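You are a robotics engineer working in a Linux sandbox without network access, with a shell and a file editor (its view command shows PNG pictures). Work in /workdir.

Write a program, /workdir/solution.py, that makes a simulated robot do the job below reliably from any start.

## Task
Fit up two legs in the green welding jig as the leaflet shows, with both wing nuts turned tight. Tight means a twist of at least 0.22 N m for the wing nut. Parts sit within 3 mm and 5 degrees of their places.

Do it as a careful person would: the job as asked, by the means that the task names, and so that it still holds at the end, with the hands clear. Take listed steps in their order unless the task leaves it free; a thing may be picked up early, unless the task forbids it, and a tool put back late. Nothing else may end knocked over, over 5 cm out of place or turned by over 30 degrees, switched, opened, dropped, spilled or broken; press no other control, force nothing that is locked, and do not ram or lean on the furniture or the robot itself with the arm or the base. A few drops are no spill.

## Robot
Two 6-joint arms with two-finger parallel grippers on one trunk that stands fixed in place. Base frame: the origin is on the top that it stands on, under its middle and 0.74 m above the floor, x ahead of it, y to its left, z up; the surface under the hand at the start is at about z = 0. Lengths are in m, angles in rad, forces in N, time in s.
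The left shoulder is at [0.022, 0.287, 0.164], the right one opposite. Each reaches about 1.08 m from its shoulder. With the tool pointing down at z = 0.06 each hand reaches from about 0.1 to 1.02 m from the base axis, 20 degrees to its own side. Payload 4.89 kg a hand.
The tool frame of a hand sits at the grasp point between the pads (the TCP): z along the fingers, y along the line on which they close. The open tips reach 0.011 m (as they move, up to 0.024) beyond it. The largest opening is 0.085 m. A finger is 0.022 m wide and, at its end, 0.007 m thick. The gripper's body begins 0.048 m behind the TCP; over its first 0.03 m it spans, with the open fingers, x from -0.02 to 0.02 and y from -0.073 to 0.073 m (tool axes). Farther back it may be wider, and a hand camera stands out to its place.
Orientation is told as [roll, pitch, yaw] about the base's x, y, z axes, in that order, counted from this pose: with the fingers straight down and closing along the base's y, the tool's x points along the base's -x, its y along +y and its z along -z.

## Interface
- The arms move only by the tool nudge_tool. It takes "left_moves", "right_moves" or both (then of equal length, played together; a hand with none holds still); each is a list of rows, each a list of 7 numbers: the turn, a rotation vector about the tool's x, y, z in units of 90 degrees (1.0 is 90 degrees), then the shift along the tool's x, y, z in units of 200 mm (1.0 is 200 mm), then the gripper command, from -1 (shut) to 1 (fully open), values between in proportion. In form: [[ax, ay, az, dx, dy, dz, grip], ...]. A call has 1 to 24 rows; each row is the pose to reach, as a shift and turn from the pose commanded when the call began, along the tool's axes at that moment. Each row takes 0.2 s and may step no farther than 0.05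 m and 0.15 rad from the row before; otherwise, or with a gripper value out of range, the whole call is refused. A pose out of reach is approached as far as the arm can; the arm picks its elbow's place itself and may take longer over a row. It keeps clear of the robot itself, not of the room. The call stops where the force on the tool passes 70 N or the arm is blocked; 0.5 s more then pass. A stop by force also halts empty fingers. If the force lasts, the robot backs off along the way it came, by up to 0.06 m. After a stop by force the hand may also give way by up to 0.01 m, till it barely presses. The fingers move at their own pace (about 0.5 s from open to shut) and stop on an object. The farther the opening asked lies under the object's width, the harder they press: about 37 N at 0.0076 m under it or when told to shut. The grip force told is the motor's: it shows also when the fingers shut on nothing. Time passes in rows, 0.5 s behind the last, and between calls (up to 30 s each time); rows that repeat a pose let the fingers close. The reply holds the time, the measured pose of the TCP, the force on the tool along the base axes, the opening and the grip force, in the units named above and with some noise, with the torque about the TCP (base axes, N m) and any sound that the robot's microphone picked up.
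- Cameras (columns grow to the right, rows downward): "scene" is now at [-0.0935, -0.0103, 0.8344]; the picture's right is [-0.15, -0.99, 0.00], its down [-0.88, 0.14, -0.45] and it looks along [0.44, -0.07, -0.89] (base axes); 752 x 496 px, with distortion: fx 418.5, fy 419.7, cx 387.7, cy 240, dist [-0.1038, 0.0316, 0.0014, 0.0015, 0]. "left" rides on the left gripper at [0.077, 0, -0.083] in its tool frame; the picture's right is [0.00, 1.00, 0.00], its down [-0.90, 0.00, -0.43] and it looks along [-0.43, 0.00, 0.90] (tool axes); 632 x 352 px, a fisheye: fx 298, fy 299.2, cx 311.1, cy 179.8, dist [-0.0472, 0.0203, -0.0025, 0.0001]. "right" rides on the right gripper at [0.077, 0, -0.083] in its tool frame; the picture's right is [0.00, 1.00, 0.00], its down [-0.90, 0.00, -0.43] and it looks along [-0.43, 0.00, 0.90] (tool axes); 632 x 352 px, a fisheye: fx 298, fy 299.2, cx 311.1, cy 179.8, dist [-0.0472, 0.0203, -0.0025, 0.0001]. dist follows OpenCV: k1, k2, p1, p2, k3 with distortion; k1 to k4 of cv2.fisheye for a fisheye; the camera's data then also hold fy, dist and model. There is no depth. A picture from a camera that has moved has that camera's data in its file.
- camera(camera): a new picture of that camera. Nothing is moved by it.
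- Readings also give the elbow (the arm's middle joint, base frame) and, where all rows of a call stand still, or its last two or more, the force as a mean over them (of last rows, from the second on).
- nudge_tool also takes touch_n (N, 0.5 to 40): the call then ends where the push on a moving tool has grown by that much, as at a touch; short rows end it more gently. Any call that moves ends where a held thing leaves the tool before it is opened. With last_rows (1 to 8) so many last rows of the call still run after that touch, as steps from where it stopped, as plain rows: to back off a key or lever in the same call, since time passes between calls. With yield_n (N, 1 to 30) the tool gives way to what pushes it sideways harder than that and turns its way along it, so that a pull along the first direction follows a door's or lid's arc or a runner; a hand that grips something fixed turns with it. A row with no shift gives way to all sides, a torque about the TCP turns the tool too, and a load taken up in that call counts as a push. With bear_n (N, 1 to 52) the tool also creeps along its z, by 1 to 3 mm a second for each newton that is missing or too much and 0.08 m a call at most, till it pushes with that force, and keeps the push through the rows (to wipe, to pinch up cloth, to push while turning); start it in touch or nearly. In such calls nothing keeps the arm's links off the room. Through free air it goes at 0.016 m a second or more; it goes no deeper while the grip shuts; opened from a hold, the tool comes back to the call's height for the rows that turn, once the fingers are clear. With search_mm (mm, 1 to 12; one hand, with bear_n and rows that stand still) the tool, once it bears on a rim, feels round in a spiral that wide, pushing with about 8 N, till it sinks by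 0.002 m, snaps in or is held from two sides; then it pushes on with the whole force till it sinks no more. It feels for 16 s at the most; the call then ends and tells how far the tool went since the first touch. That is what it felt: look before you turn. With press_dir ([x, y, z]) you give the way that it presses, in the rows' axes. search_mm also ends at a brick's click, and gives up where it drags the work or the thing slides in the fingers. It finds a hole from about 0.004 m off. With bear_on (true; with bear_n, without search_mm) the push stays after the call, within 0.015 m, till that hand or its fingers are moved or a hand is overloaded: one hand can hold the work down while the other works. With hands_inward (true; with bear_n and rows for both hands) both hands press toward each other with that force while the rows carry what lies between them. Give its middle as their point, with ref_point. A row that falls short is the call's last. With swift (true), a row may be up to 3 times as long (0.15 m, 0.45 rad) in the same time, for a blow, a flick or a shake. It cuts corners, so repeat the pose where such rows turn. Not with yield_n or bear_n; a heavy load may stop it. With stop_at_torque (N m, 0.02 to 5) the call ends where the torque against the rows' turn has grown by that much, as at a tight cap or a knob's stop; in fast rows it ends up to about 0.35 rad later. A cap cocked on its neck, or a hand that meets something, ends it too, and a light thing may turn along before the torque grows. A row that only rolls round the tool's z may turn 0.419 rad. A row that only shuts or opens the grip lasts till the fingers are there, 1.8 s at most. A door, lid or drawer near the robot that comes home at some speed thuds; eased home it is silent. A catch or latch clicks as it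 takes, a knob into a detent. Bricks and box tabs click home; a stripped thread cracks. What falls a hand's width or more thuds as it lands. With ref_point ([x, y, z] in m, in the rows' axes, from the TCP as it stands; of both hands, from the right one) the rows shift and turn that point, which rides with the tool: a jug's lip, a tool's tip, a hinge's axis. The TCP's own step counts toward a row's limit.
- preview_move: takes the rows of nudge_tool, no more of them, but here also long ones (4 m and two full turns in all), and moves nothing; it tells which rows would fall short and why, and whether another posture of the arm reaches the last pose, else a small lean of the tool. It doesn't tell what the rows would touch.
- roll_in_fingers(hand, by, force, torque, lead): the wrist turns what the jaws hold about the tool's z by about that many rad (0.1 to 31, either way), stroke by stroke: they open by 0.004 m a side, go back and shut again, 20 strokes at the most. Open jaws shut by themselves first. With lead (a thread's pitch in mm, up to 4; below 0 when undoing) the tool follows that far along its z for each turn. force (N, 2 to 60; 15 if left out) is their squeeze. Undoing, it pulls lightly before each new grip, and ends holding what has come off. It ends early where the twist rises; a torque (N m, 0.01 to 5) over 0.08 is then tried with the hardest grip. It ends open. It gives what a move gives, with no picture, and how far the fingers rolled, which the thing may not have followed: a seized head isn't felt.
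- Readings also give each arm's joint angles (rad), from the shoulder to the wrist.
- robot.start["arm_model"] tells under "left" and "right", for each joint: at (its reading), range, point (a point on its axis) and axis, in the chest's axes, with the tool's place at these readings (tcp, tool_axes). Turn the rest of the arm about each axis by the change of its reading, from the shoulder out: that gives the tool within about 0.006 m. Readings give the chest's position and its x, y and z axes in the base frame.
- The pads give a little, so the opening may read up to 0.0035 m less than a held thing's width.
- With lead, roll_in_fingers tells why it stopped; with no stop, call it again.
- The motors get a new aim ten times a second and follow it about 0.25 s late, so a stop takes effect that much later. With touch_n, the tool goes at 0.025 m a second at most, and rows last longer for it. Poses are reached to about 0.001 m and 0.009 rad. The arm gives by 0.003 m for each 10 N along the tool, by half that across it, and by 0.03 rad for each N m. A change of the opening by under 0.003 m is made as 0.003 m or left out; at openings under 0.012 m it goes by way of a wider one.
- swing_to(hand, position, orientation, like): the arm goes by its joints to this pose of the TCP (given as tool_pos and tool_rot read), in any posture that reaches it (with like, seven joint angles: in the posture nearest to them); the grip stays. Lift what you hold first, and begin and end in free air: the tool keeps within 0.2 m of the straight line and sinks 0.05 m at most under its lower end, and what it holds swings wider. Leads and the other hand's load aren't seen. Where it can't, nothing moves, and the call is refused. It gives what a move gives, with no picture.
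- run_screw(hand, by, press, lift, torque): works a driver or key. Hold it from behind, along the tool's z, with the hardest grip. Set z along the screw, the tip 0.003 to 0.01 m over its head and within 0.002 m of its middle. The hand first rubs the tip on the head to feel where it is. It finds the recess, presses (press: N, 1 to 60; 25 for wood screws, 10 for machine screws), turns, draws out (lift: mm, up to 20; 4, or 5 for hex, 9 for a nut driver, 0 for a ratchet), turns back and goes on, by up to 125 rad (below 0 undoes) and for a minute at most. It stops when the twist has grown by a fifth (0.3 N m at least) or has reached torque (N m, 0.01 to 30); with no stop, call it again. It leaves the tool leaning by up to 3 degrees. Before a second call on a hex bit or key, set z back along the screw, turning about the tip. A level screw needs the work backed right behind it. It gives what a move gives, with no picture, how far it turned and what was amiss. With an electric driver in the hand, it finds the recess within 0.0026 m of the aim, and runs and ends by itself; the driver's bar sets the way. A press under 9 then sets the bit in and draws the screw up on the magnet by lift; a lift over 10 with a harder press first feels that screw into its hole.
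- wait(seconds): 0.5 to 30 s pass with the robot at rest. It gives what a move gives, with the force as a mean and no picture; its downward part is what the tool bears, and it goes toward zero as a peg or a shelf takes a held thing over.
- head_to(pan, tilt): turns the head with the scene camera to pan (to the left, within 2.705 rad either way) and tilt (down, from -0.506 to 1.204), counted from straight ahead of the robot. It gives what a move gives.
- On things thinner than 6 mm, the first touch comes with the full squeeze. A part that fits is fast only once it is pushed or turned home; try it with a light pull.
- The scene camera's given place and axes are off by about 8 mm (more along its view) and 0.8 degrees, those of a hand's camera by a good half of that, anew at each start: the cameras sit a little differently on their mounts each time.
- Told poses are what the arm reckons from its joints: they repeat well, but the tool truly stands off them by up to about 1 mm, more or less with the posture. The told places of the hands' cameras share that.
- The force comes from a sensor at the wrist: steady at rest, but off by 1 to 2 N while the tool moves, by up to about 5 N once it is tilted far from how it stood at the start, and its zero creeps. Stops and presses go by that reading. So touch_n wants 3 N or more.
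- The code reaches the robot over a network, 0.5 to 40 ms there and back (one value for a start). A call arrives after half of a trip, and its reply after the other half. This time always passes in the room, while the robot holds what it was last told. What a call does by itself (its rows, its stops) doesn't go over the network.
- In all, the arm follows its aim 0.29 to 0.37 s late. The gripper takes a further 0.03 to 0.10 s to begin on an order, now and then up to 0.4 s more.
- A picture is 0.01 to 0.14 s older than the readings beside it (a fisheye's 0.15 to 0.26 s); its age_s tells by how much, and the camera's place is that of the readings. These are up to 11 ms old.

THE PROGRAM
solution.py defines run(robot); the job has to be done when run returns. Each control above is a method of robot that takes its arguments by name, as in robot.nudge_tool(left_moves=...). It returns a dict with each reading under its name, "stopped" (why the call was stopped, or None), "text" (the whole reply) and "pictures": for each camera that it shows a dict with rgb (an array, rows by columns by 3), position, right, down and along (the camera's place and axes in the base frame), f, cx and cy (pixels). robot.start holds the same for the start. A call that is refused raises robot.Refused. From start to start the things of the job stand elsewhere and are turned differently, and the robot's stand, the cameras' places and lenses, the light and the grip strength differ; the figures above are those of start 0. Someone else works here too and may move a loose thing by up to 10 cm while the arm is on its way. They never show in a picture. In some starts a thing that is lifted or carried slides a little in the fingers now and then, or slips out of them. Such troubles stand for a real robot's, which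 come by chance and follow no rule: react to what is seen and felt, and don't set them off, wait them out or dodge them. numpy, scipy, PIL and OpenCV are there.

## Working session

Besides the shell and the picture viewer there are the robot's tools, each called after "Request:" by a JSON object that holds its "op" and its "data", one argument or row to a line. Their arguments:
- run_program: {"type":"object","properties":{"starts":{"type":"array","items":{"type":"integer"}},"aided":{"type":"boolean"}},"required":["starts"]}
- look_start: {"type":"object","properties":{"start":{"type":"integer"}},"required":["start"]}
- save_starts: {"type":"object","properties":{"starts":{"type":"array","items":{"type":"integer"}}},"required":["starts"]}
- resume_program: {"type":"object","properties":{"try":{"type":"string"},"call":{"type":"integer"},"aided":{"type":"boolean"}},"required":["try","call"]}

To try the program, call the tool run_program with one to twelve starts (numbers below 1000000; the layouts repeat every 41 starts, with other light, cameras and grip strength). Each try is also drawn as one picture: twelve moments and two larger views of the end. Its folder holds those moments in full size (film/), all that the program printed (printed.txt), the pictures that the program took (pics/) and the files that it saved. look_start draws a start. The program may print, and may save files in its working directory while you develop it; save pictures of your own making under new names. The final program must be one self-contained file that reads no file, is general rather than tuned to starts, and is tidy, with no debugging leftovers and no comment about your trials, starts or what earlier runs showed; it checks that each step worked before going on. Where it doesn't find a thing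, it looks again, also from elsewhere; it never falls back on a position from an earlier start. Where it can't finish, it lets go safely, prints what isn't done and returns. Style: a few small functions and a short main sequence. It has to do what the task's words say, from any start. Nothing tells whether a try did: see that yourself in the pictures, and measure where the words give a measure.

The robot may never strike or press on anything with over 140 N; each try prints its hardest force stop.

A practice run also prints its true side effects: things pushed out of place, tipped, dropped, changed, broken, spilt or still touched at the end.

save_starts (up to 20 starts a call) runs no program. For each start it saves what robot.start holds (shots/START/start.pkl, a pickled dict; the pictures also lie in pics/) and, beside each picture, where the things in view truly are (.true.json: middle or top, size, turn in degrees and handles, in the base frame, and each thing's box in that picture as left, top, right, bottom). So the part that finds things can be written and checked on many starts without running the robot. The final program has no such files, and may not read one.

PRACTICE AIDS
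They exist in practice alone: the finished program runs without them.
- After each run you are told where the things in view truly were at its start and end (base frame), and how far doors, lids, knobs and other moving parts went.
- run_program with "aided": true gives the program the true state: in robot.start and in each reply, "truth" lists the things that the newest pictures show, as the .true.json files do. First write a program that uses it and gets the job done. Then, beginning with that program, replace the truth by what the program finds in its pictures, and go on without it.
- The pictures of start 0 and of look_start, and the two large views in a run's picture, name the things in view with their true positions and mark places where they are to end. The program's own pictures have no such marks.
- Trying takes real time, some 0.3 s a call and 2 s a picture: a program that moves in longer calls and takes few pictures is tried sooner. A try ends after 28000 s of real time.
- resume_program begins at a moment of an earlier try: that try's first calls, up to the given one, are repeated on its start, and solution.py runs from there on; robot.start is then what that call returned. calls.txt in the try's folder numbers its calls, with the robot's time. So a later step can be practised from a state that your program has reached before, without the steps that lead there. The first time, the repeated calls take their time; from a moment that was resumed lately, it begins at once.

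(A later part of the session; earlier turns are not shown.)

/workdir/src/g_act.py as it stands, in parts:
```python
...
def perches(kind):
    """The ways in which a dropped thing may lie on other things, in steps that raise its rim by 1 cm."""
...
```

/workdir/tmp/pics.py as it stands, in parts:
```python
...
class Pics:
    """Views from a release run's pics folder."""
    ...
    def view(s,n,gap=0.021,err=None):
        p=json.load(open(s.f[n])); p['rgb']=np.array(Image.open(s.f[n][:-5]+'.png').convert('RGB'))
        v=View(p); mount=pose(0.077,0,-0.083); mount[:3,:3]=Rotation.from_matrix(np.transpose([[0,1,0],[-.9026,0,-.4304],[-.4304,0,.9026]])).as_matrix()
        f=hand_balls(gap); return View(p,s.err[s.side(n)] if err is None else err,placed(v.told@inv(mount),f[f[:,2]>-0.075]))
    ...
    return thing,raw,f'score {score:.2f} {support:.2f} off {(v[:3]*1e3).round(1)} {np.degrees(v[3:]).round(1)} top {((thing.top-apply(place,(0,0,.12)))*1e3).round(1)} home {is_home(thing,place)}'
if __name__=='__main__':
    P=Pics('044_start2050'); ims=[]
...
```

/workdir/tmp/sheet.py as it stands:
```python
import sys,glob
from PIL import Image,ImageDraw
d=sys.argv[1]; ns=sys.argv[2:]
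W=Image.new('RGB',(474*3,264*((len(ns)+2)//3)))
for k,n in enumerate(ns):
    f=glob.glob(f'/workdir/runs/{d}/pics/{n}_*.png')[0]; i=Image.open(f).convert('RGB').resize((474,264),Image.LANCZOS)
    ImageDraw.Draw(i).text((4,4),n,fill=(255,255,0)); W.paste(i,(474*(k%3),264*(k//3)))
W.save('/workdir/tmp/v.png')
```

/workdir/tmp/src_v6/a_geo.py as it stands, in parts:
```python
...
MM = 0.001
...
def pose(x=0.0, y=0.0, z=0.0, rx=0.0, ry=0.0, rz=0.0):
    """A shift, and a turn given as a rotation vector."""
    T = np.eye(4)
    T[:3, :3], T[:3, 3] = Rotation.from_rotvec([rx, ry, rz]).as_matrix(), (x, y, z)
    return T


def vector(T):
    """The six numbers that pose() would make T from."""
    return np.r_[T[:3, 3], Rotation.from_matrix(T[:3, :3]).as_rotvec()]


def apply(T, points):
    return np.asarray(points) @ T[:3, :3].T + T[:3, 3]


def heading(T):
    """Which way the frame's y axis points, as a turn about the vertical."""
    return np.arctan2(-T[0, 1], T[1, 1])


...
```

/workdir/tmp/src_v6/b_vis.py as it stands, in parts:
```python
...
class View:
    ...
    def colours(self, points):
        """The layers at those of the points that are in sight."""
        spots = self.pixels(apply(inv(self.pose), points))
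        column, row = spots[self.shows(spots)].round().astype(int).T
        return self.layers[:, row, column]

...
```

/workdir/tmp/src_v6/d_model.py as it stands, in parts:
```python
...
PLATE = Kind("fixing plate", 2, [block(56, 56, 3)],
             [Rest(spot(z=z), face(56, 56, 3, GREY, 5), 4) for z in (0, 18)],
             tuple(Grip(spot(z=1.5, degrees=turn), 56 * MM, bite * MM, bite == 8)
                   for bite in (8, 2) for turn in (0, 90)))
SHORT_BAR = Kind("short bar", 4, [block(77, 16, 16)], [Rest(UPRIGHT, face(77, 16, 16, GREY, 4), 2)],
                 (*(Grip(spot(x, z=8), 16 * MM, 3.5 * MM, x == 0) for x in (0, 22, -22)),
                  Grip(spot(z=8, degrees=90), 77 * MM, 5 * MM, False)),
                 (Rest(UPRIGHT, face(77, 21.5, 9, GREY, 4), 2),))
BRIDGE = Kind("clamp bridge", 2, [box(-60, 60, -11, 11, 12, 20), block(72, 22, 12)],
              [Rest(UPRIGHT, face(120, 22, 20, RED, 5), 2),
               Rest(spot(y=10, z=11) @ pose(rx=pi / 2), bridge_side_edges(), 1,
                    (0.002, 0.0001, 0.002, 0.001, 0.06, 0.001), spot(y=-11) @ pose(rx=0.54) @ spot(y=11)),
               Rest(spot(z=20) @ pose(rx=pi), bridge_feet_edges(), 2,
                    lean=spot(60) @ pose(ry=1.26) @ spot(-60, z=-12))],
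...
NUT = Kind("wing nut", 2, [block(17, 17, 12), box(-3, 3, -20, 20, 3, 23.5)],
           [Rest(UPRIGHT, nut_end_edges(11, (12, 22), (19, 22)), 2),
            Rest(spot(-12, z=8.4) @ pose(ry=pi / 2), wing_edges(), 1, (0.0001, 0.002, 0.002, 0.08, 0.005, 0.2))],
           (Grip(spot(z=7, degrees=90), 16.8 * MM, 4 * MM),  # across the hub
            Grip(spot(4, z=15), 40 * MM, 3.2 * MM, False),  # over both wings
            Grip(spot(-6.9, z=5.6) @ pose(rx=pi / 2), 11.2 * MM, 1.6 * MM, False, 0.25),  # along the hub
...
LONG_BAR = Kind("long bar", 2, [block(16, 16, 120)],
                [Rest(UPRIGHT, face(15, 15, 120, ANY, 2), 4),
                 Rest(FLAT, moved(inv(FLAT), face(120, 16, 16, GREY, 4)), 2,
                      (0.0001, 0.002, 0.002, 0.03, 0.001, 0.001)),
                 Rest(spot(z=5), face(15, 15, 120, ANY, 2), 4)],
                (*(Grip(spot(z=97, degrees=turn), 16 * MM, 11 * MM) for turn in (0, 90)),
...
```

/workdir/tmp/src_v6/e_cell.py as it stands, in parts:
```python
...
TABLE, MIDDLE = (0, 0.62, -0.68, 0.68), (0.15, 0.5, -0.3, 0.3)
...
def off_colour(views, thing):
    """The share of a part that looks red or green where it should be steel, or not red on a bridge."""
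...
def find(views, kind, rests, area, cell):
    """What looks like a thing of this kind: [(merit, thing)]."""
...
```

```bash
cd /workdir && sed -n 620,1238p solution.py | head -c 29000
```

```text
        self.robot, self.things, self.fitted = robot, [], []
        self.held, self.doubt, self.dice = None, 0.0, np.random.default_rng(0)
        self.arms = [Arm(robot, "left"), Arm(robot, "right")]
        for arm, other in itertools.permutations(self.arms):
            arm.fixtures = np.vstack([MAST, posture(other.side, other.park)[1], placed(other.park, hand_balls(0))])

    def room(self, but=None):
        return Room([thing for thing in self.things + self.fitted if thing is not but and not thing.lost])

    def clashes(self, thing):
        """Whether a thing is thought to be where another one is."""
        middle = np.r_[(thing.pose @ thing.kind.boxes[0][0])[:3, 3], MM]
        holders = [other for other in self.things if other.kind in (STAND, BLOCK) and thing.kind is not PLATE]
        return Room(self.fitted + holders).gap(middle[None]) < 0 or any(
            other.kind is thing.kind and other is not thing and not other.lost and norm(thing.top - other.top) < 0.013
            for other in self.things + self.fitted)

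    def route(self, arm, A, B, load=EMPTY, but=None):
        """Up, over and down from A to B, no higher than is needed; None if there is no clear way."""
        def clear(poses, margin):
            return all(clearance(arm, T, arm.opening, room, load, margin, 0) > 0 for T in poses)

        def climb(T, height):
            ways = ((0, 0, 1), T[:3, 2] / T[2, 2], (0.6, 0, 1), (2, 0, 1))
            tops = (pose(*np.multiply(way, max(height - T[2, 3], 0))) @ T for way in ways)
            return next((top for top in tops if clear([top], 0.018) and clear(between(T, top), 0)), None)

        room, (low, high) = self.room(but), sorted((A[2, 3], B[2, 3]))
        for height in np.r_[np.arange(high, 0.45, 0.03), np.arange(high - 0.04, low - 0.04, -0.04)]:
            up, down = climb(A, height), climb(B, height)
            if up is not None and down is not None and clear(over := swing(arm.side, up, down), 0.018):
                return [up, *over, B]
        return None

    def detour(self, arm, goal, but):
        """A route from where the arm is; if there is no direct one, then by a stop over the middle of the table."""
        way = self.route(arm, arm.aim, goal, arm.load, but)
        for x, y, z, turn in [] if way else self.dice.uniform((0.25, -0.3, 0.12, -2), (0.5, 0.3, 0.35, 2), (20, 4)):
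            stop = pose(x, y, z, rz=turn) @ DOWN
            first = self.route(arm, arm.aim, stop, arm.load, but)
            if second := first and self.route(arm, stop, goal, arm.load, but):
                return first + second
        return way

    def travel(self, arm, goal, but=None):
        """Take an arm to a pose, with the other one parked; `but` is the thing that it carries."""
        for other in self.arms:
            if other is not arm and other.away and goal is not arm.park:
                self.travel(other, other.park)
        arm.away, way = True, self.detour(arm, goal, but)
        if not way and arm.move(raised(arm.aim, 0.05), step=0.01, touch_n=15):
            way = self.detour(arm, goal, but)
        if not way or not arm.follow([T for A, B in zip([arm.aim, *way], way) for T in between(A, B, 0.045, 0.145)]):
            arm.blocked.append(goal)
            raise Trouble(arm.stopped or f"the {arm.name} arm did not get through")
        arm.away = goal is not arm.park

    def view_from(self, arm, goal):
        self.travel(arm, goal)
        return arm.look()

    def overviews(self, arm):
        """Pictures of this arm's half of the table; after mishaps, from somewhat other places."""
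        arm.opening, views = 0, []
        for x, y, z, turn in OVERVIEWS:
            dx, dy = self.dice.uniform(-1, 1, 2) * min(self.doubt, 0.08)
            with contextlib.suppress(Trouble):
                views.append(self.view_from(arm, pose(x + dx, y * arm.side + dy, z, rz=turn * arm.side) @ DOWN))
        return views

    def calibrate(self, arm, views):
        """Find where the jig is by this arm's reckoning, and how its camera sits."""
        edges, turns = JIG.rests[0].edges, np.arange(-0.7, 0.71, 0.05)
        found = [match for view in views for match in Overhead([view], MIDDLE, 4 * MM).detect(edges[::2], turns)]
        if not found:
            raise Trouble("the jig was not found")
        jig = max(found, key=lambda match: match[0])[1]
        views += [self.view_from(arm, jig @ pose(x, y * arm.side, z, rz=turn * arm.side) @ DOWN)
                  for x, y, z, turn in JIG_VIEWS]
        n, support = fit_edges(views, edges, lambda n, v: inv(v.told @ pose(*n[:6])) @ jig @ pose(n[6], n[7], rz=n[8]),
                               np.array([0.006] * 3 + [0.015] * 3 + [0.01, 0.01, 0.03]), (16, 8, 4, 2, 2))
        if support < 0.7:
            raise Trouble("the jig was not seen clearly")
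        arm.lens_error, arm.jig = pose(*n[:6]), jig @ pose(n[6], n[7], rz=n[8])
        for view in views:
            view.pose = view.told @ arm.lens_error

    def survey(self, least=0.7):
        """Look over the whole table with both hands and note where the things are that are not accounted for."""
        views = []
        for arm in self.arms:
            mine = self.overviews(arm)
            if arm.jig is None:
                self.calibrate(arm, mine)
            views += mine
        self.things = [thing for thing in self.things if thing.kind not in (JIG, BENCH, LEAFLET, BLOCK)]
        self.things += [Thing(kind, None, self.arms[0].jig) for kind in (JIG, BENCH)]
        x, y = self.arms[0].jig[:2, 3]
        self.note(views, LEAFLET, LEAFLET.rests, (x + 0.08, x + 0.35, y - 0.25, y + 0.25), 0.55)
        for kind in (BLOCK, PLATE, LONG_BAR, BRIDGE, SHORT_BAR, NUT):
            self.note(views, kind, kind.rests, TABLE, 0.55 if kind is BLOCK else least)
        plates = [thing.pose[:2, 3] for thing in self.things if thing.rest is PLATE.rests[1]]
        if len(plates) == 2 and not any(thing.kind is STAND for thing in self.things):
            x, y = plates[1] - plates[0]
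            self.things.append(Thing(STAND, None, pose(*sum(plates) / 2, rz=np.arctan2(y, x))))

    def note(self, views, kind, rests, area, least, cell=2 * MM):
        """Add the missing things of a kind that the pictures show well enough in one of these rests."""
        missing = kind.count - sum(thing.kind is kind and not thing.lost for thing in self.things + self.fitted)
        found = find(views, kind, rests, area, cell) if missing else []
        for merit, thing in sorted(found, key=lambda item: -item[0] - self.doubt / 3 * self.dice.random()):
            x, y, _ = apply(inv(self.arms[0].jig), thing.top)
            under_jig = not thing.perched and abs(x) < 0.075 and abs(y) < 0.15
            if missing and merit > least and not under_jig and not self.clashes(thing):
                self.things.append(thing)
                missing -= 1
        if not missing:
            self.things = [thing for thing in self.things if not (thing.kind is kind and thing.lost)]


def off_colour(views, thing):
    """The share of a part that looks red or green where it should be steel, or not red on a bridge."""
    middle, half = thing.kind.boxes[0]
    inside = apply(thing.pose @ middle, np.random.default_rng(0).uniform(-1, 1, (200, 3)) * (half - 1.5 * MM))
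    grey, green, red, _ = np.hstack([view.colours(inside) for view in views])
    wrong = (green > 0.45 * grey) | ((red > 0.6 * grey) != (thing.kind is BRIDGE))
    return wrong.sum() / (len(wrong) + 1) if thing.kind.grips else 0


def find(views, kind, rests, area, cell):
    """What looks like a thing of this kind: [(merit, thing)]."""
    overhead, tried, found = Overhead(views, area, cell), [], []
    step = min(0.1, 0.0055 / kind.boxes[0][1].max())
    matches = [(score, rest, T) for rest in rests
               for score, T in overhead.detect(moved(rest.pose, rest.edges), np.arange(0, 2 * pi / rest.turns, step))]
    for score, rest, T in sorted(matches, key=lambda match: -match[0]):
        if len(tried) < 30 and sum(apart(T, other) < 0.015 for other in tried) < 3:
            tried.append(T)
            T, support = refine(views, rest.edges, T @ rest.pose, rest.play)
            thing = Thing(kind, rest, T)
            found.append(((score + support) / 2 - max(off_colour(views, thing) - 0.15, 0) * 0.7, thing))
    return found


# ---------------------------------------------------------------- choosing a grasp

LEANS = [pose(rx=sideways) @ pose(ry=np.radians(tilt)) @ DOWN @ pose(rz=flip)
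         for sideways, tilts in ((0, (0, 15, -15, 30, -30, 35, -35, 45, -45, 55, -55)),
                                 (0.29, (0, 30, -30)), (-0.29, (0, 30, -30))) for tilt in tilts for flip in (0, pi)]
ELBOW_ROOM = 0.012


@dataclass(eq=False)
class Move:
    """An arm takes a thing, with the tool at `hold` in the thing's frame, and lets it go at `goal`.
    The `result` is how it then lies on the table; there is none for a move into the jig."""
    cost: float
    arm: Arm
    thing: Thing
    grip: Grip
    lean: np.ndarray
    hold: np.ndarray
    goal: np.ndarray
    result: Thing = None


def opening(grip):
    return min(grip.width + ELBOW_ROOM, MAX_GAP)


def hover(T):
    """The pose from which a grasp at T is approached."""
    return raised(T, 0.03) @ pose(z=-0.04)


def outer_balls(kind, hold):
    """Small balls all over a held thing, in the tool frame."""
    return np.vstack([placed(inv(hold) @ T, np.array(list(itertools.product(
        *(np.linspace(-h, h, int(h / 0.012) + 2) for h in half), [2 * MM])))) for T, half in kind.boxes])


def grasp(thing, grip, lean, goal):
    """The hold that bites deepest and keeps the finger tips off the table at both ends of a move; and its bite."""
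    frame = thing.pose @ grip.frame
    slope = 0 if thing.kind is NUT else np.arcsin(frame[2, 1])
    tips = inv(thing.pose) @ pose(*frame[:3, 3], rz=heading(frame)) @ pose(rx=slope) @ lean
    shifts = np.outer(np.arange(0, 10.1, 0.5), (MM, -MM)).ravel()
    bites = np.full(len(shifts), grip.bite)
    for x, y, z, height in ((T @ tips)[2] for T in (thing.pose, goal)):
        corner = 0.011 * abs(x) + (grip.width / 2 + 0.007) * abs(y)
        bites = np.minimum(bites, (height - min(1.2 * MM, height / 7) + shifts * x - corner) / -z if z < -0.1 else -1)
    best = (np.minimum(bites, 0.011 - abs(shifts)) - abs(shifts) / 20).argmax()
    return tips @ pose(shifts[best], 0, bites[best] - finger_reach(grip.width)), bites[best]


def strain(arm, T, gap, room):
    """What it costs to have the tool there: it grows with lean, reach and tightness; infinite if it doesn't fit."""
    spare, failed = clearance(arm, T, gap, room), arm.failures(hover(T))
    if spare < 0 or failed > 1 or T[2, 2] > -0.505 or clearance(arm, hover(T), gap, room) < 0:
        return np.inf
    return 1 + T[2, 2] + 0.7 * apart(T, pose(0.06, 0.42 * arm.side)) ** 3 + 1.5 * np.exp(-spare / 0.004) + failed


def pinches(cell, thing, room, leans):
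    """Each (arm, grip, lean) that has room at the thing and a way out with it."""
    body = Room([thing], 1)
    for arm, grip, lean in itertools.product(cell.arms, thing.kind.grips, leans):
        if abs((thing.pose @ grip.frame)[2, 1]) < 0.5:
            hold, bite = grasp(thing, grip, lean, thing.pose)
            T = thing.pose @ hold
            if (bite > 0.8 * MM and body.gap(placed(T, hand_balls(opening(grip)))) > 0
                    and strain(arm, T, opening(grip), room) < np.inf
                    and cell.route(arm, hover(T), arm.park, outer_balls(thing.kind, hold), thing)):
                yield arm, grip, lean


def moves(cell, thing, goals, in_jig):
    """All ways of taking the thing to one of the goals, the easiest first."""
    around, found = cell.room(thing), []
    there = Room([other for other in cell.things if other is not thing and other.kind is not JIG]) if in_jig else around
    for arm, grip, lean in pinches(cell, thing, around, LEANS[:2] if in_jig else LEANS):
        for extra, goal in goals if grip.places or not in_jig else []:
            hold, bite = grasp(thing, grip, lean, goal)
            start, end = thing.pose @ hold, goal @ hold
            if bite < 0.8 * MM or abs(end[2, 1]) > grip.slope or end[2, 2] > (-0.995 if in_jig else -0.505):
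                continue
            cost = extra + strain(arm, start, opening(grip), around) + strain(arm, end, opening(grip), there)
            if cost < np.inf and not (in_jig and thing.kind is NUT and not can_turn(arm, end, there)):
                cost += 0.1 * thing.kind.grips.index(grip) + np.exp(-bite / MM) + 4 * abs(lean[2, 1])
                found.append(Move(cost, arm, thing, grip, lean, hold, goal))
    return sorted(found, key=lambda move: move.cost + cell.doubt * cell.dice.random())


def can_turn(arm, T, room):
    """Whether the tool has room for a half turn clockwise from T."""
    return all(clearance(arm, T @ pose(rz=turn), 0.055, room) > 0.005 for turn in np.linspace(0, pi, 19))


def free_spots(cell, thing, stance):
    """Goals (extra cost, pose) on bare table for a thing that is to rest in this stance."""
    room, jig, spots = cell.room(thing), cell.arms[0].jig, []
    need = max(half.max() for _, half in thing.kind.boxes) + 0.02
    for x, y in itertools.product(np.arange(0.12, 0.58, 0.02), np.arange(-0.48, 0.49, 0.02)):
        ball = np.array([[x, y, 0.01, need]])
        spare = min(room.gap(ball), *(ball_gap(ball, arm.fixtures) - 0.08 for arm in cell.arms))
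        if spare > 0:
            T = pose(x, y)
            spots.append((0.3 * apart(T, thing.pose) + 0.3 * apart(T, jig) + 0.5 * np.exp(-spare / 0.025), T))
    chosen = []
    for cost, T in sorted(spots, key=lambda item: item[0]):
        if len(chosen) < 8 and all(apart(T, other) > 0.1 for _, other in chosen):
            chosen.append((cost, T))
    return [(cost, T @ pose(rz=turn) @ stance) for cost, T in chosen for turn in np.arange(8) * pi / 4]


def ways(cell, thing, place, stops):
    """Moves that start the thing on its way into the jig, with a stop on the table for each (rest, lean)."""
    if not stops:
        turns = 12 if thing.kind is NUT else thing.kind.rests[0].turns
        yield from moves(cell, thing, [(0, place @ pose(rz=2 * pi * k / turns)) for k in range(turns)], True)
        return
    start, tried, (rest, lean) = thing.pose, [], stops[0]
    for move in moves(cell, thing, free_spots(cell, thing, rest.pose @ lean), False):
        above = hover(move.goal @ move.hold)
        if not any(move.goal is goal for goal in tried) and cell.route(move.arm, above, move.arm.park):
            tried.append(move.goal)
            result = Thing(thing.kind, rest, move.goal @ inv(lean))
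            thing.pose = result.pose
            onward = next(ways(cell, thing, place, stops[1:]), None)
            thing.pose = start
            if onward:
                yield replace(move, cost=move.cost + onward.cost, result=result)


def next_move(cell, things, place):
    """The easiest next move for one of the things, or None. One that lies badly is first put elsewhere as it is."""
    found, upright = [], things[0].kind.rests[0]
    for skip in (1, 0):
        for thing in things:
            side = thing.side
            stops = [(side, UPRIGHT)]
            if side is not upright:
                stops.append((upright, UPRIGHT if side.lean is None else side.lean))
            if not (skip and thing.perched):
                found += itertools.islice(ways(cell, thing, place, stops[skip:]), 4)
        if any(move.cost < (1 if move.thing.side is upright else 1.6) for move in found):
            break
    return min(found, key=lambda move: move.cost + cell.doubt * cell.dice.random(), default=None)


def clearing_move(cell, things, place):
    """If it is other loose parts that hem the things in, a move that puts one of those further off; else None."""
    def distance(T):
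        return min(apart(T, thing.pose) for thing in things)

    known = cell.things
    near = [other for other in known if other.kind.grips and other not in things and distance(other.pose) < 0.2]
    cell.things = [other for other in known if other not in near]
    helps = near and next_move(cell, things, place)
    cell.things = known
    for other in sorted(near, key=lambda other: distance(other.pose)) if helps else []:
        goals = [(cost, T) for cost, T in free_spots(cell, other, other.side.pose) if distance(T) > 0.22]
        for move in moves(cell, other, goals, False):
            return replace(move, result=Thing(other.kind, other.side, move.goal))
    return None


def plan_push(cell, thing):
    """An arm, and poses in which its shut fingers push the thing to a roomier spot."""
    def worth(shifts):
        """More for many grasps at the end of the push, less for a long one and for things in its way."""
        there = replace(thing, pose=shifts[-1] @ thing.pose)
        choice = len(list(itertools.islice(pinches(cell, there, others, LEANS), 16)))
        rubs = sum(others.gap(placed(shift, balls)) < 0 for shift in shifts)
        return choice and 2 + choice ** 0.5 - rubs / 2 - len(shifts) / 20 + 4 * cell.doubt * cell.dice.random()

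    room, others, middle = cell.room(), cell.room(thing), (thing.pose @ thing.kind.boxes[0][0])[:3, 3]
    balls, height = outer_balls(thing.kind, inv(raised(thing.pose, 4 * MM))), max(middle[2] - 5 * MM, 1.5 * MM)
    paths = [between(UPRIGHT, pose(length * np.cos(angle), length * np.sin(angle)), 0.01)
             for length in (0.045, 0.08, 0.12) for angle in np.arange(16) * pi / 8 if thing.top[2] < 0.1]
    for merit, shifts in sorted(((worth(shifts), shifts) for shifts in paths), key=lambda item: -item[0]):
        way = shifts[0][:3, 3] / norm(shifts[0][:3, 3])
        x, y, _ = middle + way * (((balls[:, :3] - middle) @ way).min() - 0.018)
        for tilt, arm, turn in itertools.product((0, 0.45, -0.45, 0.8, -0.8, 1), cell.arms, np.arange(16) * pi / 8):
            T = pose(x, y, height + 0.01 * abs(tilt), rz=turn) @ pose(ry=tilt) @ DOWN @ pose(z=-finger_reach(0))
            poses = [T, *(shift @ T for shift in shifts)]
            if (merit > 0 and T[:3, 2] @ way > -0.15 and strain(arm, T, 0, room) < np.inf
                    and all(clearance(arm, S, 0, others) > 0 for S in poses)
                    and all(cell.route(arm, hover(S), arm.park) for S in (T, poses[-1]))):
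                return arm, poses
    thing.lost = True
    raise Trouble("no way to take it was found")


# ---------------------------------------------------------------- handling the parts

THREAD, PITCH, TIGHT = 7.3 * MM, 1.25 * MM, 0.4


def vantage(cell, arm, point, near, then):
    """A pose from which the hand's camera sees the point well, turned much like `near`, on the way to `then`."""
    room, poses = cell.room(), []
    for lean, way, turn in itertools.product((0, 0.3, 0.55), *[np.arange(8) * pi / 4] * 2):
        T = pose(*point, lean * np.cos(way), lean * np.sin(way)) @ pose(rz=heading(near) + turn) @ DOWN
        T = T @ pose(-0.05, 0.05 * arm.side, -0.11)
        poses.append((lean + 0.05 * norm(vector(inv(near) @ T)[3:]) + arm.failures(T), T))
    for _, T in sorted(poses, key=lambda item: item[0]):
        if clearance(arm, T, arm.opening, room) > 0.008 and cell.route(arm, arm.aim, T) and cell.route(arm, T, then):
            return T
    raise Trouble("it cannot be looked at")


def measure(cell, arm, thing, above):
    """Look at a thing from two sides, ending at `above`, and bring its pose up to date."""
    views = [cell.view_from(arm, vantage(cell, arm, thing.top, above, above)), cell.view_from(arm, above)]
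    (x, y, _), rest, was = thing.top, thing.rest, thing.pose
    overhead = Overhead(views, (x - 0.015, x + 0.015, y - 0.015, y + 0.015), MM)
    found = overhead.detect(moved(pose(-x, -y) @ was, rest.edges), np.arange(-0.8, 0.81, 0.05))
    score, T = found[0] if found else (0, pose(x, y))
    T, support = refine(views, rest.edges, T @ pose(-x, -y) @ was, rest.play, (4, 2))
    thing.pose, thing.lost = T, score + support < 1.1
    thing.lost |= cell.clashes(thing)
    if thing.lost:
        raise Trouble("it is not where it was")


def perches(kind):
    """The ways in which a dropped thing may lie on other things, in steps that raise its rim by 1 cm."""
    rests = []
    for rest in [*{tuple(rest.pose[2, :3].round()): rest for rest in kind.rests[::-1]}.values(), *kind.askew]:
        steps = 0.01 / np.clip(abs(apply(rest.pose, rest.edges[:, :3])[:, :2]).max(0), MM, None)
        tips = [np.arange(-int(0.75 / step), 0.75 / step) * step for step in steps]
        rests += [rest.perched(pose(z=z, rx=rx, ry=ry))
                  for z, ry, rx in itertools.product(np.arange(0.003, 0.07, 0.006), *tips)]
    return rests


def look_for(cell, thing):
    """Search close to where a thing was lost, on the table and on top of other things, and then everywhere."""
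    x, y = thing.top[:2] + cell.dice.uniform(-1, 1, 2) * np.clip(cell.doubt - 0.1, 0, 0.1)
    arm, views, kind = min(cell.arms, key=lambda arm: apart(arm.tool, thing.pose)), [], thing.kind
    for way in np.arange(5) * 0.4 * pi + cell.dice.random():
        point = x - 0.04 * np.cos(way), y - 0.04 * np.sin(way), 0.13 if kind is LONG_BAR else 0.08
        with contextlib.suppress(Trouble):
            views.append(cell.view_from(arm, vantage(cell, arm, point, pose(rz=way) @ DOWN, arm.aim)))
    area = x - 0.13, x + 0.13, y - 0.13, y + 0.13
    if views:
        cell.note(views, kind, kind.rests, area, 0.73 + cell.doubt / 3, 1.5 * MM)
        cell.note(views, kind, perches(kind), area, 0.6)
    if thing in cell.things:
        cell.survey()
    if thing in cell.things:
        raise Trouble("it was not found again")


def holds(move):
    return move.arm.opening == 0 and abs(move.arm.gap - move.grip.width) < 3 * MM


def close_on(cell, move):
    """Look at the thing and shut the fingers on it."""
    arm, thing = move.arm, move.thing
    arm.opening = opening(move.grip)
    measure(cell, arm, thing, hover(thing.pose @ move.hold))
    move.hold, _ = grasp(thing, move.grip, move.lean, move.goal)
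    goal = thing.pose @ move.hold
    if clearance(arm, goal, arm.opening, cell.room(thing), slack=0.03) < -MM:
        raise Trouble("it lies otherwise than it seemed")
    if not (arm.move(raised(goal, 0.03)) and arm.move(goal, step=0.004, touch_n=6)):
        arm.blocked.append(hover(goal))
        back_off(arm)
        raise Trouble("the fingers met something on the way down")
    if thing.top[2] < 5 * MM:  # the tips move out as the fingers shut, so they must know where the table is
        arm.move(raised(goal, -0.008), step=0.001, touch_n=3)
        arm.move(raised(arm.tool, finger_reach(move.grip.width - 2 * MM) - finger_reach(arm.opening)))
    cell.held = move
    arm.grip(0)
    if not holds(move):
        raise Trouble("the fingers did not close on it")
    x, _, z, _, lean, _ = vector(inv(goal) @ arm.tool)
    move.hold = move.hold @ pose(x, 0, z, ry=lean)


def take(cell, move):
    """Grasp the thing and lift it clear."""
    close_on(cell, move)
    move.arm.load = outer_balls(move.thing.kind, move.hold)
    if not (back_off(move.arm) and holds(move)):
        raise Trouble("it slipped from the fingers")


def back_off(arm):
    """Lift what is held straight up, or draw empty fingers out along their length."""
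    clear = raised(arm.aim, 0.03) if len(arm.load) else arm.aim @ pose(z=-0.04)
    return arm.follow(between(arm.aim, clear, 0.008) + between(clear, hover(arm.aim)))


def let_go(cell, spread):
    """Open the fingers by so much and draw them out."""
    arm, cell.held = cell.held.arm, None
    arm.load = EMPTY
    arm.grip(min(arm.gap + spread, MAX_GAP))
    back_off(arm)


def set_down(cell, move):
    """Put the held thing on the table."""
    arm, goal = move.arm, move.goal @ move.hold
    cell.travel(arm, hover(goal), move.thing)
    if arm.move(raised(goal, 0.03)) and arm.move(raised(goal, 0.01), step=0.005, touch_n=6):
        arm.move(raised(goal, -0.015), step=0.0015, touch_n=3)
    if arm.tool[2, 3] > goal[2, 3] + 0.02 or not holds(move):
        raise Trouble("it did not come to rest on the table")
    move.thing.pose, move.thing.rest = move.result.pose, move.result.rest
    let_go(cell, ELBOW_ROOM)


def push(cell, thing):
    """Move a thing that is too hemmed in to be taken to where there is more room."""
    arm, poses = plan_push(cell, thing)
    arm.opening = 0
    cell.travel(arm, hover(poses[0]))
    if not (arm.move(raised(poses[0], 0.03)) and arm.move(poses[0], step=0.004, touch_n=6)
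            and arm.follow(poses, touch_n=8)):
        arm.blocked += [hover(poses[0])] * 2
    thing.pose, thing.lost = pose(*(arm.tool - poses[0])[:2, 3]) @ thing.pose, True
    cell.doubt += 0.05
    back_off(arm)


def lower_into(move, seat, search_mm):
    """Lower the held part till it bears, feeling for the opening if it stops short; True if it seems to be home.

    A part that has slid in the fingers is home while the tool is still above its seat.
    """
    arm, kind = move.arm, move.thing.kind
    near, step, touch = (0.01, 0.001, 4) if kind is NUT else (0.025, 0.002, 8)
    if arm.move(raised(seat, near), step=0.005, touch_n=8):
        arm.move(raised(seat, -0.002), step=step, touch_n=touch)
    if holds(move) and kind is not NUT:
        arm.stay(8, bear_n=8, yield_n=3)
    before, high = np.inf, arm.tool[2, 3] - seat[2, 3]
    home, slide = high < 1.5 * MM and kind is not NUT, 26 * MM if kind is LONG_BAR else 7 * MM
    while search_mm and holds(move) and not home and high < before - 4 * MM:
        arm.stay(3, bear_n=8, search_mm=search_mm)
        before, high = high, arm.tool[2, 3] - seat[2, 3]
        home = "sank" in str(arm.stopped) and high < (slide if high > before - 4 * MM else 1.5 * MM)
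    if not holds(move):
        raise Trouble("it slipped from the fingers")
    return (home or not search_mm and high < slide) and apart(arm.tool, seat) < (4 if kind is NUT else 7) * MM


def screw_down(arm, seat, height):
    """Turn the nut in the fingers, which is `height` above its seat, by half turns until it is tight."""
    for stroke in range(1, 19):
        start = arm.tool
        arm.nudge([(0, 0, PITCH * k / 48, 0, 0, pi * k / 24) for k in range(1, 25)], stop_at_torque=0.3)
        if not arm.stopped:
            seat = pose(*(start + arm.tool)[:2, 3] / 2 - seat[:2, 3]) @ seat
        for _ in range(round((pi - abs(vector(inv(start) @ arm.aim)[5])) / 0.07)):
            if arm.torque[2] < TIGHT:
                arm.nudge([(0, 0, 0, 0, 0, 0.07)] * 3)
        if arm.torque[2] >= TIGHT:
            return
        arm.grip(0.052)
        start = raised(seat, max(height - stroke * PITCH / 2, 0))
        halfway = start @ pose(rz=pi / 2)
        if not arm.follow(between(arm.aim, halfway, spin=0.14) + between(halfway, start, spin=0.14)):
            break
        arm.grip(0)
        if abs(arm.gap - NUT.grips[0].width) > 3 * MM:
            break
    raise Trouble("the nut did not get tight")


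def leave(cell, move, height):
    """Let go of a part in the jig, a nut once it is tight, and look how it sits."""
    arm, thing = move.arm, move.thing
    place = arm.jig @ inv(cell.arms[0].jig) @ move.goal
    arm.load = EMPTY
    if thing.kind is NUT:
        screw_down(arm, place @ move.hold, height)
        place, thing.tight = pose(*place[:3, 3], rz=heading(arm.tool @ inv(move.hold))), True
    thing.pose, thing.rest = place, thing.kind.rests[0].perched()
    let_go(cell, 5 * MM)
    measure(cell, arm, thing, arm.aim)
    if thing.kind is LONG_BAR:  # the pictures tell where its top is, the square holder its foot and its turn
        lean = Rotation.align_vectors([thing.top - place[:3, 3]], [place[:3, 2]])[0].as_rotvec()
        thing.pose = pose(*thing.top, *lean) @ pose(*-replace(thing, pose=place).top) @ place
    thing.pose = cell.arms[0].jig @ inv(arm.jig) @ thing.pose


def fit(cell, move):
    """Put the held part in its place in the jig."""
    arm, thing = move.arm, move.thing
    seat = arm.jig @ inv(cell.arms[0].jig) @ move.goal @ move.hold
    above = raised(seat, 0.067 - move.goal[2, 3])
    cell.travel(arm, above, thing)
    for search_mm in (3, 5, 0):
        if lower_into(move, raised(seat, THREAD) if thing.kind is NUT else seat, search_mm):
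            return leave(cell, move, THREAD)
        arm.move(above, step=0.008)
    raise Trouble("it did not go home")


def tighten(cell, nut, place):
    """Go on with a nut that is already on its stud."""
    for move in moves(cell, nut, [(0, pose(*place[:3, 3], rz=heading(nut.pose)))], True)[:1]:
        close_on(cell, move)
        return leave(cell, move, np.clip(nut.pose[2, 3] - place[2, 3], 0, THREAD))
    raise Trouble("there is no room to turn it")


def is_home(thing, place):
    off, period = inv(place) @ thing.pose, 2 * pi / thing.kind.rests[0].turns
    done = thing.tight if thing.kind is NUT else abs((heading(off) + period / 2) % period - period / 2) < 0.08
    
```

```bash
cd /workdir && tail -85 solution.py; python3 tmp/sheet.py 062_start12307 374 377 380 383 387 390 395 398 401 404 407 411
```

```text
    arm, thing = move.arm, move.thing
    seat = arm.jig @ inv(cell.arms[0].jig) @ move.goal @ move.hold
    above = raised(seat, 0.067 - move.goal[2, 3])
    cell.travel(arm, above, thing)
    for search_mm in (3, 5, 0):
        if lower_into(move, raised(seat, THREAD) if thing.kind is NUT else seat, search_mm):
            return leave(cell, move, THREAD)
        arm.move(above, step=0.008)
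    raise Trouble("it did not go home")


def tighten(cell, nut, place):
    """Go on with a nut that is already on its stud."""
    for move in moves(cell, nut, [(0, pose(*place[:3, 3], rz=heading(nut.pose)))], True)[:1]:
        close_on(cell, move)
        return leave(cell, move, np.clip(nut.pose[2, 3] - place[2, 3], 0, THREAD))
    raise Trouble("there is no room to turn it")


def is_home(thing, place):
    off, period = inv(place) @ thing.pose, 2 * pi / thing.kind.rests[0].turns
    done = thing.tight if thing.kind is NUT else abs((heading(off) + period / 2) % period - period / 2) < 0.08
    return done and norm(off[:3, 3]) < 2.7 * MM and off[2, 2] > np.cos(0.08)


def free_hand(cell):
    """After a mishap, put back what is still held, or note where it was lost."""
    move = cell.held
    if move and holds(move) and len(move.arm.load):
        with contextlib.suppress(Trouble):
            set_down(cell, replace(move, goal=move.thing.pose, result=move.thing))
    if cell.held:
        move.thing.pose, move.thing.lost = move.arm.tool @ inv(move.hold), True
        with contextlib.suppress(Trouble):
            let_go(cell, ELBOW_ROOM)


def advance(cell, kind, place):
    """Take the next step toward having a part of this kind in its place; True once it is there."""
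    if not any(thing.kind is kind for thing in cell.things):
        cell.survey(max(0.7 - cell.doubt / 3, 0.55))
    things = [thing for thing in cell.things if thing.kind is kind]
    if not things:
        raise Trouble("none was found")
    place = cell.arms[0].jig @ place
    for thing in things:
        if thing.lost:
            return look_for(cell, thing)
        if is_home(thing, place):
            cell.things.remove(thing)
            cell.fitted.append(thing)
            return True
        if kind is NUT and apart(thing.pose, place) < 4 * MM and thing.pose[2, 2] > 0.95:
            return tighten(cell, thing, place)
    things = [thing for thing in things if thing.perched] or things
    move = next_move(cell, things, place) or clearing_move(cell, things, place)
    if not move:
        return push(cell, cell.dice.choice(things))
    take(cell, move)
    return set_down(cell, move) if move.result else fit(cell, move)


def do_step(cell, kind, place):
    """Keep at one part, through mishaps, until it is seen in its place; False if that doesn't come about."""
    for _ in range(24):
        try:
            if advance(cell, kind, place):
                cell.doubt = 0.0
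                return True
        except Trouble as trouble:
            print(f"Trouble with a {kind.name}: {trouble}.")
            cell.doubt += 0.05
            free_hand(cell)
    return False


def run(robot):
    cell = Cell(robot)
    for number, (kind, place) in enumerate(STEPS):
        if not do_step(cell, kind, place):
            print("Not fitted:", ", ".join(kind.name for kind, _ in STEPS[number:]))
            break
    for arm in cell.arms:
        with contextlib.suppress(Trouble):
            cell.travel(arm, arm.park)
```

View /workdir/tmp/v.png

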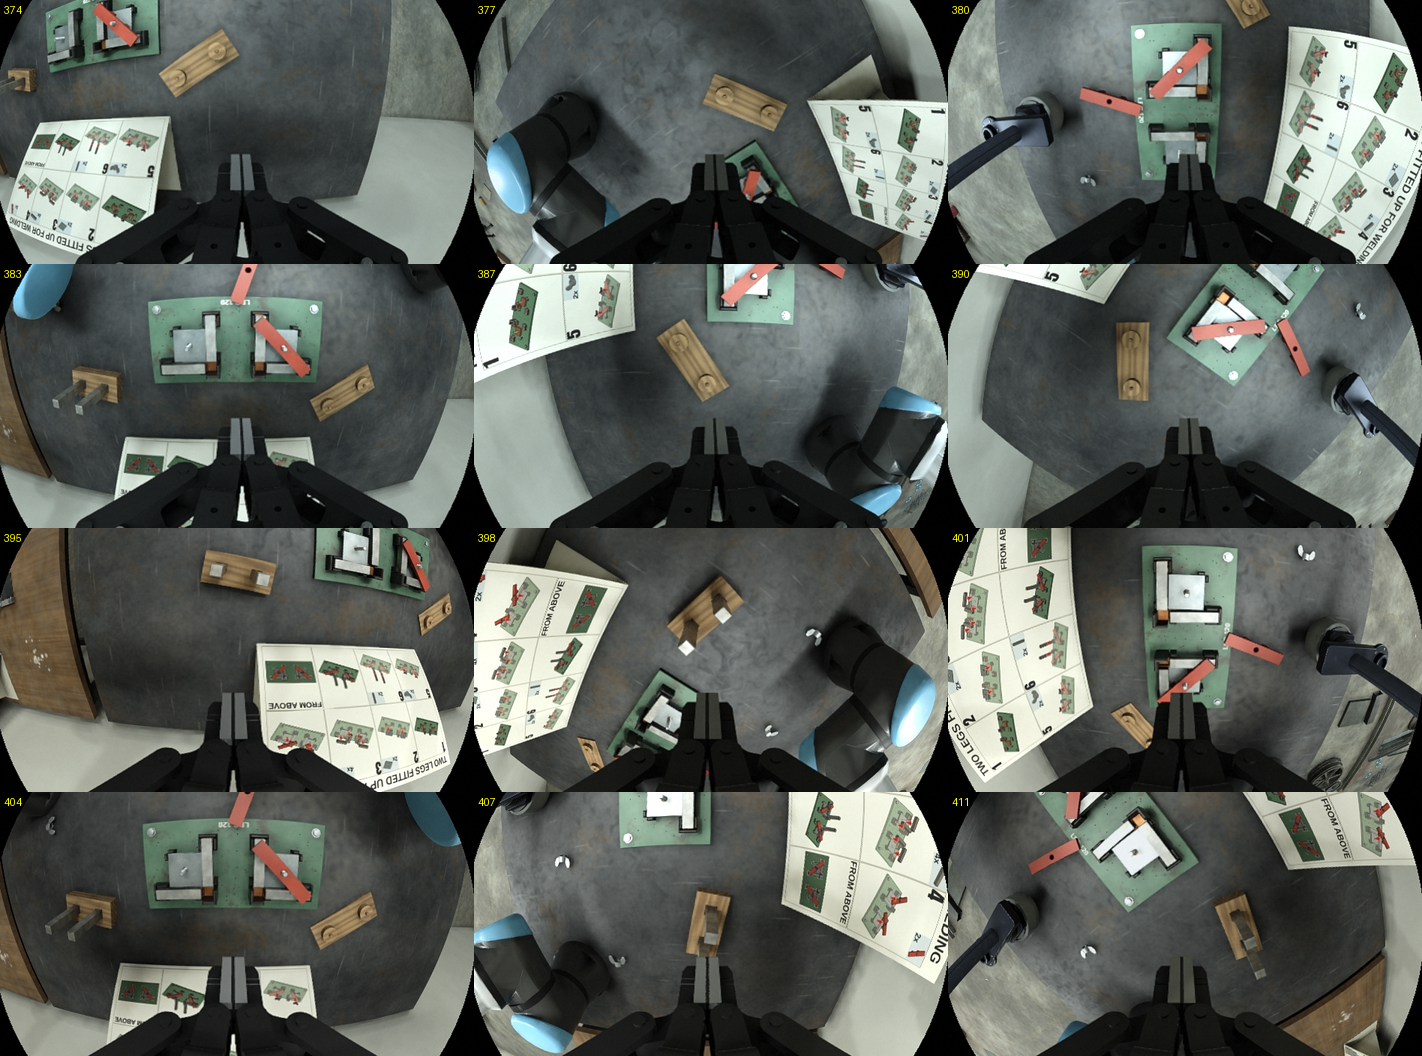

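```bash
cd /workdir/tmp && cat lg.py; cat > b7.py <<'E'
from pics import *
P=Pics('062_start12307')
print('jig',vector(P.jig['left']).round(4))
for name,ns in (('first',[5,9,13,17,20,24,27,31,35,40,44,48,52,55,59,62,66,70]),('2nd',[374,377,380,383,387,390,395,398,401,404,407,411]),('3rd',[416,419,422,425,429,432,437,440,443,446,449,452]),('5th',[499,503,506,509,512,515,520,523,526,529,533,536])):
    views=[P.view(n,0) for n in ns]
    f=find(views,BRIDGE,BRIDGE.rests,TABLE,2*MM)
    print(name)
    for m,t in sorted(f,key=lambda i:-i[0])[:4]:
        print('  %.2f'%m,BRIDGE.rests.index(t.rest),(t.top*1e3).round(1),np.degrees(heading(t.pose)).round(1),'colour %.2f'%off_colour(views,t))
    if name=='2nd':
        f=find(views,BRIDGE,perches(BRIDGE),(0.1,0.24,-0.05,0.09),2*MM)
        for m,t in sorted(f,key=lambda i:-i[0])[:3]:
            print('  perched %.2f'%m,(t.top*1e3).round(1),np.degrees(vector(t.pose)[3:]).round(1),t.pose[2,:3].round(3))
E
time python3 b7.py; ls ../runs/062_start12307; grep -i "bridge" ../runs/062_start12307/*.txt | head
```

```text
import sys,pickle,glob,numpy as np,cv2
src=''.join(open(f).read() for f in sorted(glob.glob('/workdir/src/*.py')))
def dbg(*a): pass
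def HOOK(*a): pass
exec(compile(src,'sol','exec'))
from vis import tile,save
np.set_printoptions(precision=4,suppress=True,linewidth=170)
class Log:
    def __init__(s,run):
        s.shots,s.arms,s.searches=pickle.load(open(f'/workdir/runs/{run}/log.pkl','rb'))
    def view(s,i):
        sh=s.shots[i]; f=hand_balls(sh['gap'])
        return View(sh['pic'],s.arms[sh['arm']][0],placed(sh['tool'],f[f[:,2]>-0.075]))
    def at(s,n): return max(i for i,sh in enumerate(s.shots) if sh['n']<=n)
def crop(v,p,half=50,k=4,marks=None):
    c=v.pixels(apply(inv(v.pose),p)); x,y=np.round(c).astype(int)
    im=cv2.copyMakeBorder(v.lens['rgb'],400,400,400,400,cv2.BORDER_CONSTANT)[y+400-half:y+400+half,x+400-half:x+400+half]
    im=cv2.resize(im,None,fx=k,fy=k,interpolation=cv2.INTER_CUBIC)
    if marks is not None:
        for q in v.pixels(apply(inv(v.pose),marks)):
            u=((q-(x-half,y-half)+.5)*k-.5); cv2.circle(im,(int(u[0]),int(u[1])),1,(255,255,0),-1)
    return im
jig [ 0.2877  0.0006  0.      0.      0.     -0.    ]
first
  0.92 0 [ 226.4 -206.5   20. ] 157.8 colour 0.12
  0.52 0 [165.5  20.4  20. ] 160.2 colour 0.61
  0.40 1 [ 229.8 -200.3   22. ] -13.4 colour 0.28
  0.31 2 [ 223.6 -210.6   14.2] -22.2 colour 0.15
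2nd
  0.58 0 [165.3  20.4  20. ] 160.6 colour 0.58
  0.11 0 [294.6  78.4  20. ] 45.3 colour 0.57
  0.07 1 [164.3  15.9  22. ] -178.0 colour 0.63
  0.06 2 [160.3  22.4  14.2] -19.2 colour 0.59
  perched 0.60 [164.9  20.8  18.5] [  1.2   1.5 160.8] [0.012 0.02  1.   ]
  perched 0.58 [164.7  20.6  18.2] [  2.4  -0.4 160.3] [ 0.03 -0.    1.  ]
  perched 0.54 [165.7  20.6  18.2] [ -2.    2.7 161. ] [-0.03   0.029  0.999]
3rd
  0.64 0 [165.6  20.5  20. ] 161.2 colour 0.52
  0.13 2 [159.6  22.   14.2] -19.2 colour 0.51
  0.09 1 [164.5  15.9  22. ] -163.1 colour 0.61
  0.07 0 [293.4  77.9  20. ] 45.0 colour 0.61
5th
  0.72 0 [165.4  20.7  20. ] 161.1 colour 0.40
  0.22 1 [164.4  15.7  22. ] -156.8 colour 0.46
  0.15 2 [157.7  23.1  14.2] -19.6 colour 0.44
  0.12 1 [134.2  26.3  22. ] -145.0 colour 0.48
calls.txt
film
film.png
pics
printed.txt
solution.py
../runs/062_start12307/printed.txt:Trouble with a clamp bridge: none was found.
../runs/062_start12307/printed.txt:Trouble with a clamp bridge: none was found.
../runs/062_start12307/printed.txt:Trouble with a clamp bridge: none was found.
real	0m53.242s
user	0m51.704s
sys	0m0.928s
```

```bash
cd /workdir && python3 tmp/sheet.py 062_start12307 013 017 048 052 540 543
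```

```text
(no output)
```

View /workdir/tmp/v.png

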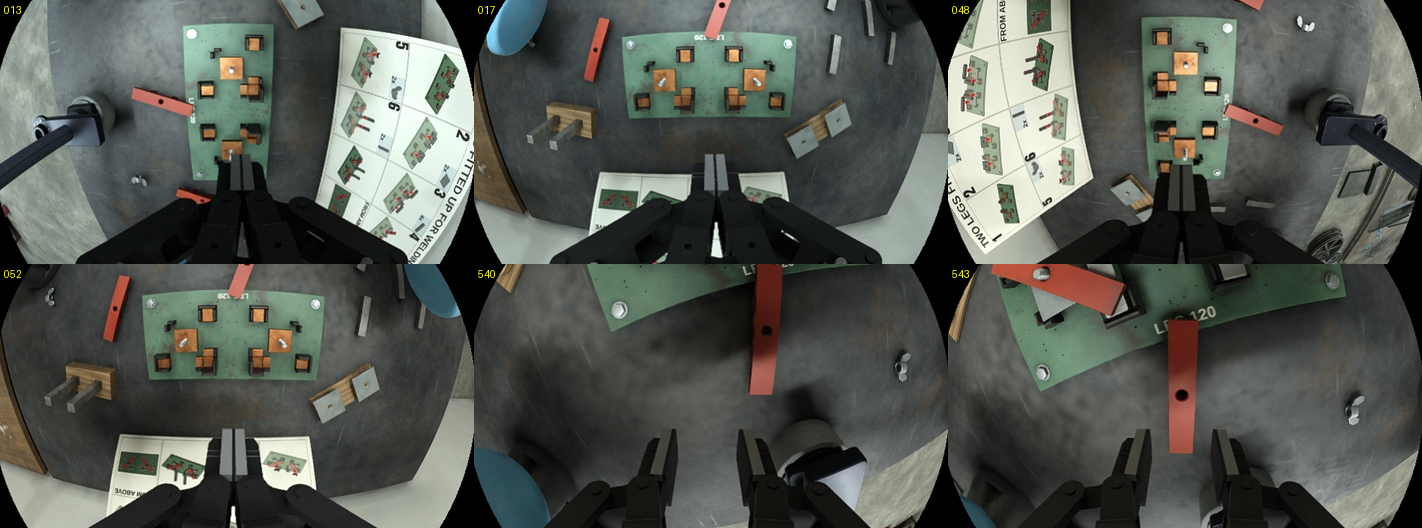

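```bash
cd /workdir/tmp && ls ../runs | awk -F_ '$1>=44' | tr '\n' ' '; nproc; cat > col.py <<'E'
from pics import *
from multiprocessing import Pool
import os
def one(run):
    try:
        P=Pics(run); ns=sorted(P.f); views=[]
        for side in('left','right'):
            mine=[n for n in ns if side in P.f[n]]; k=1
            while k<9 and mine[k]-mine[k-1]<8: k+=1
            views+=[P.view(n,0) for n in mine[:k]]
    except Exception as e: return run,None
    out=[]
    for kind in (PLATE,LONG_BAR,BRIDGE,SHORT_BAR,NUT):
        for m,t in find(views,kind,kind.rests,TABLE,2*MM):
            middle,half=kind.boxes[0]
            inside=apply(t.pose@middle,np.random.default_rng(0).uniform(-1,1,(200,3))*(half-1.5*MM))
            c=np.hstack([v.colours(inside) for v in views])
            raw=m+max(off_colour(views,t)-0.15,0)*0.7
            out.append((kind.name,kind.rests.index(t.rest),t.top,raw,m,c.astype(np.float16)))
    return run,out
if __name__=='__main__':
    runs=[r for r in sorted(os.listdir('../runs')) if int(r[:3])>=44 and os.path.exists(f'../runs/{r}/pics/005_left.png')]
    print(len(runs))
    with Pool(min(8,os.cpu_count())) as p: res=dict(p.map(one,runs,1))
    pickle.dump(res,open('col.pkl','wb'))
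E
time OMP_NUM_THREADS=1 OPENBLAS_NUM_THREADS=1 python3 col.py
```

```text
044_start2050 044_start2054 044_start2059 044_start2062 044_start2068 044_start2075 045_start2050 046_start2050 047_start2050 048_start2050 049_start2050 050_start2050 051_start2050 052_start4101 052_start4108 052_start4115 052_start4122 052_start4130 052_start4137 053_start4122 054_start4122 055_start4122 056_start4122 057_start4122 058_start4122 059_start4108 060_start8202 060_start8205 060_start8213 060_start8220 060_start8227 060_start8234 061_start8205 062_start12303 062_start12307 062_start12314 062_start12321 062_start12328 062_start12335 2
25
real	6m25.072s
user	11m40.409s
sys	0m24.046s
```

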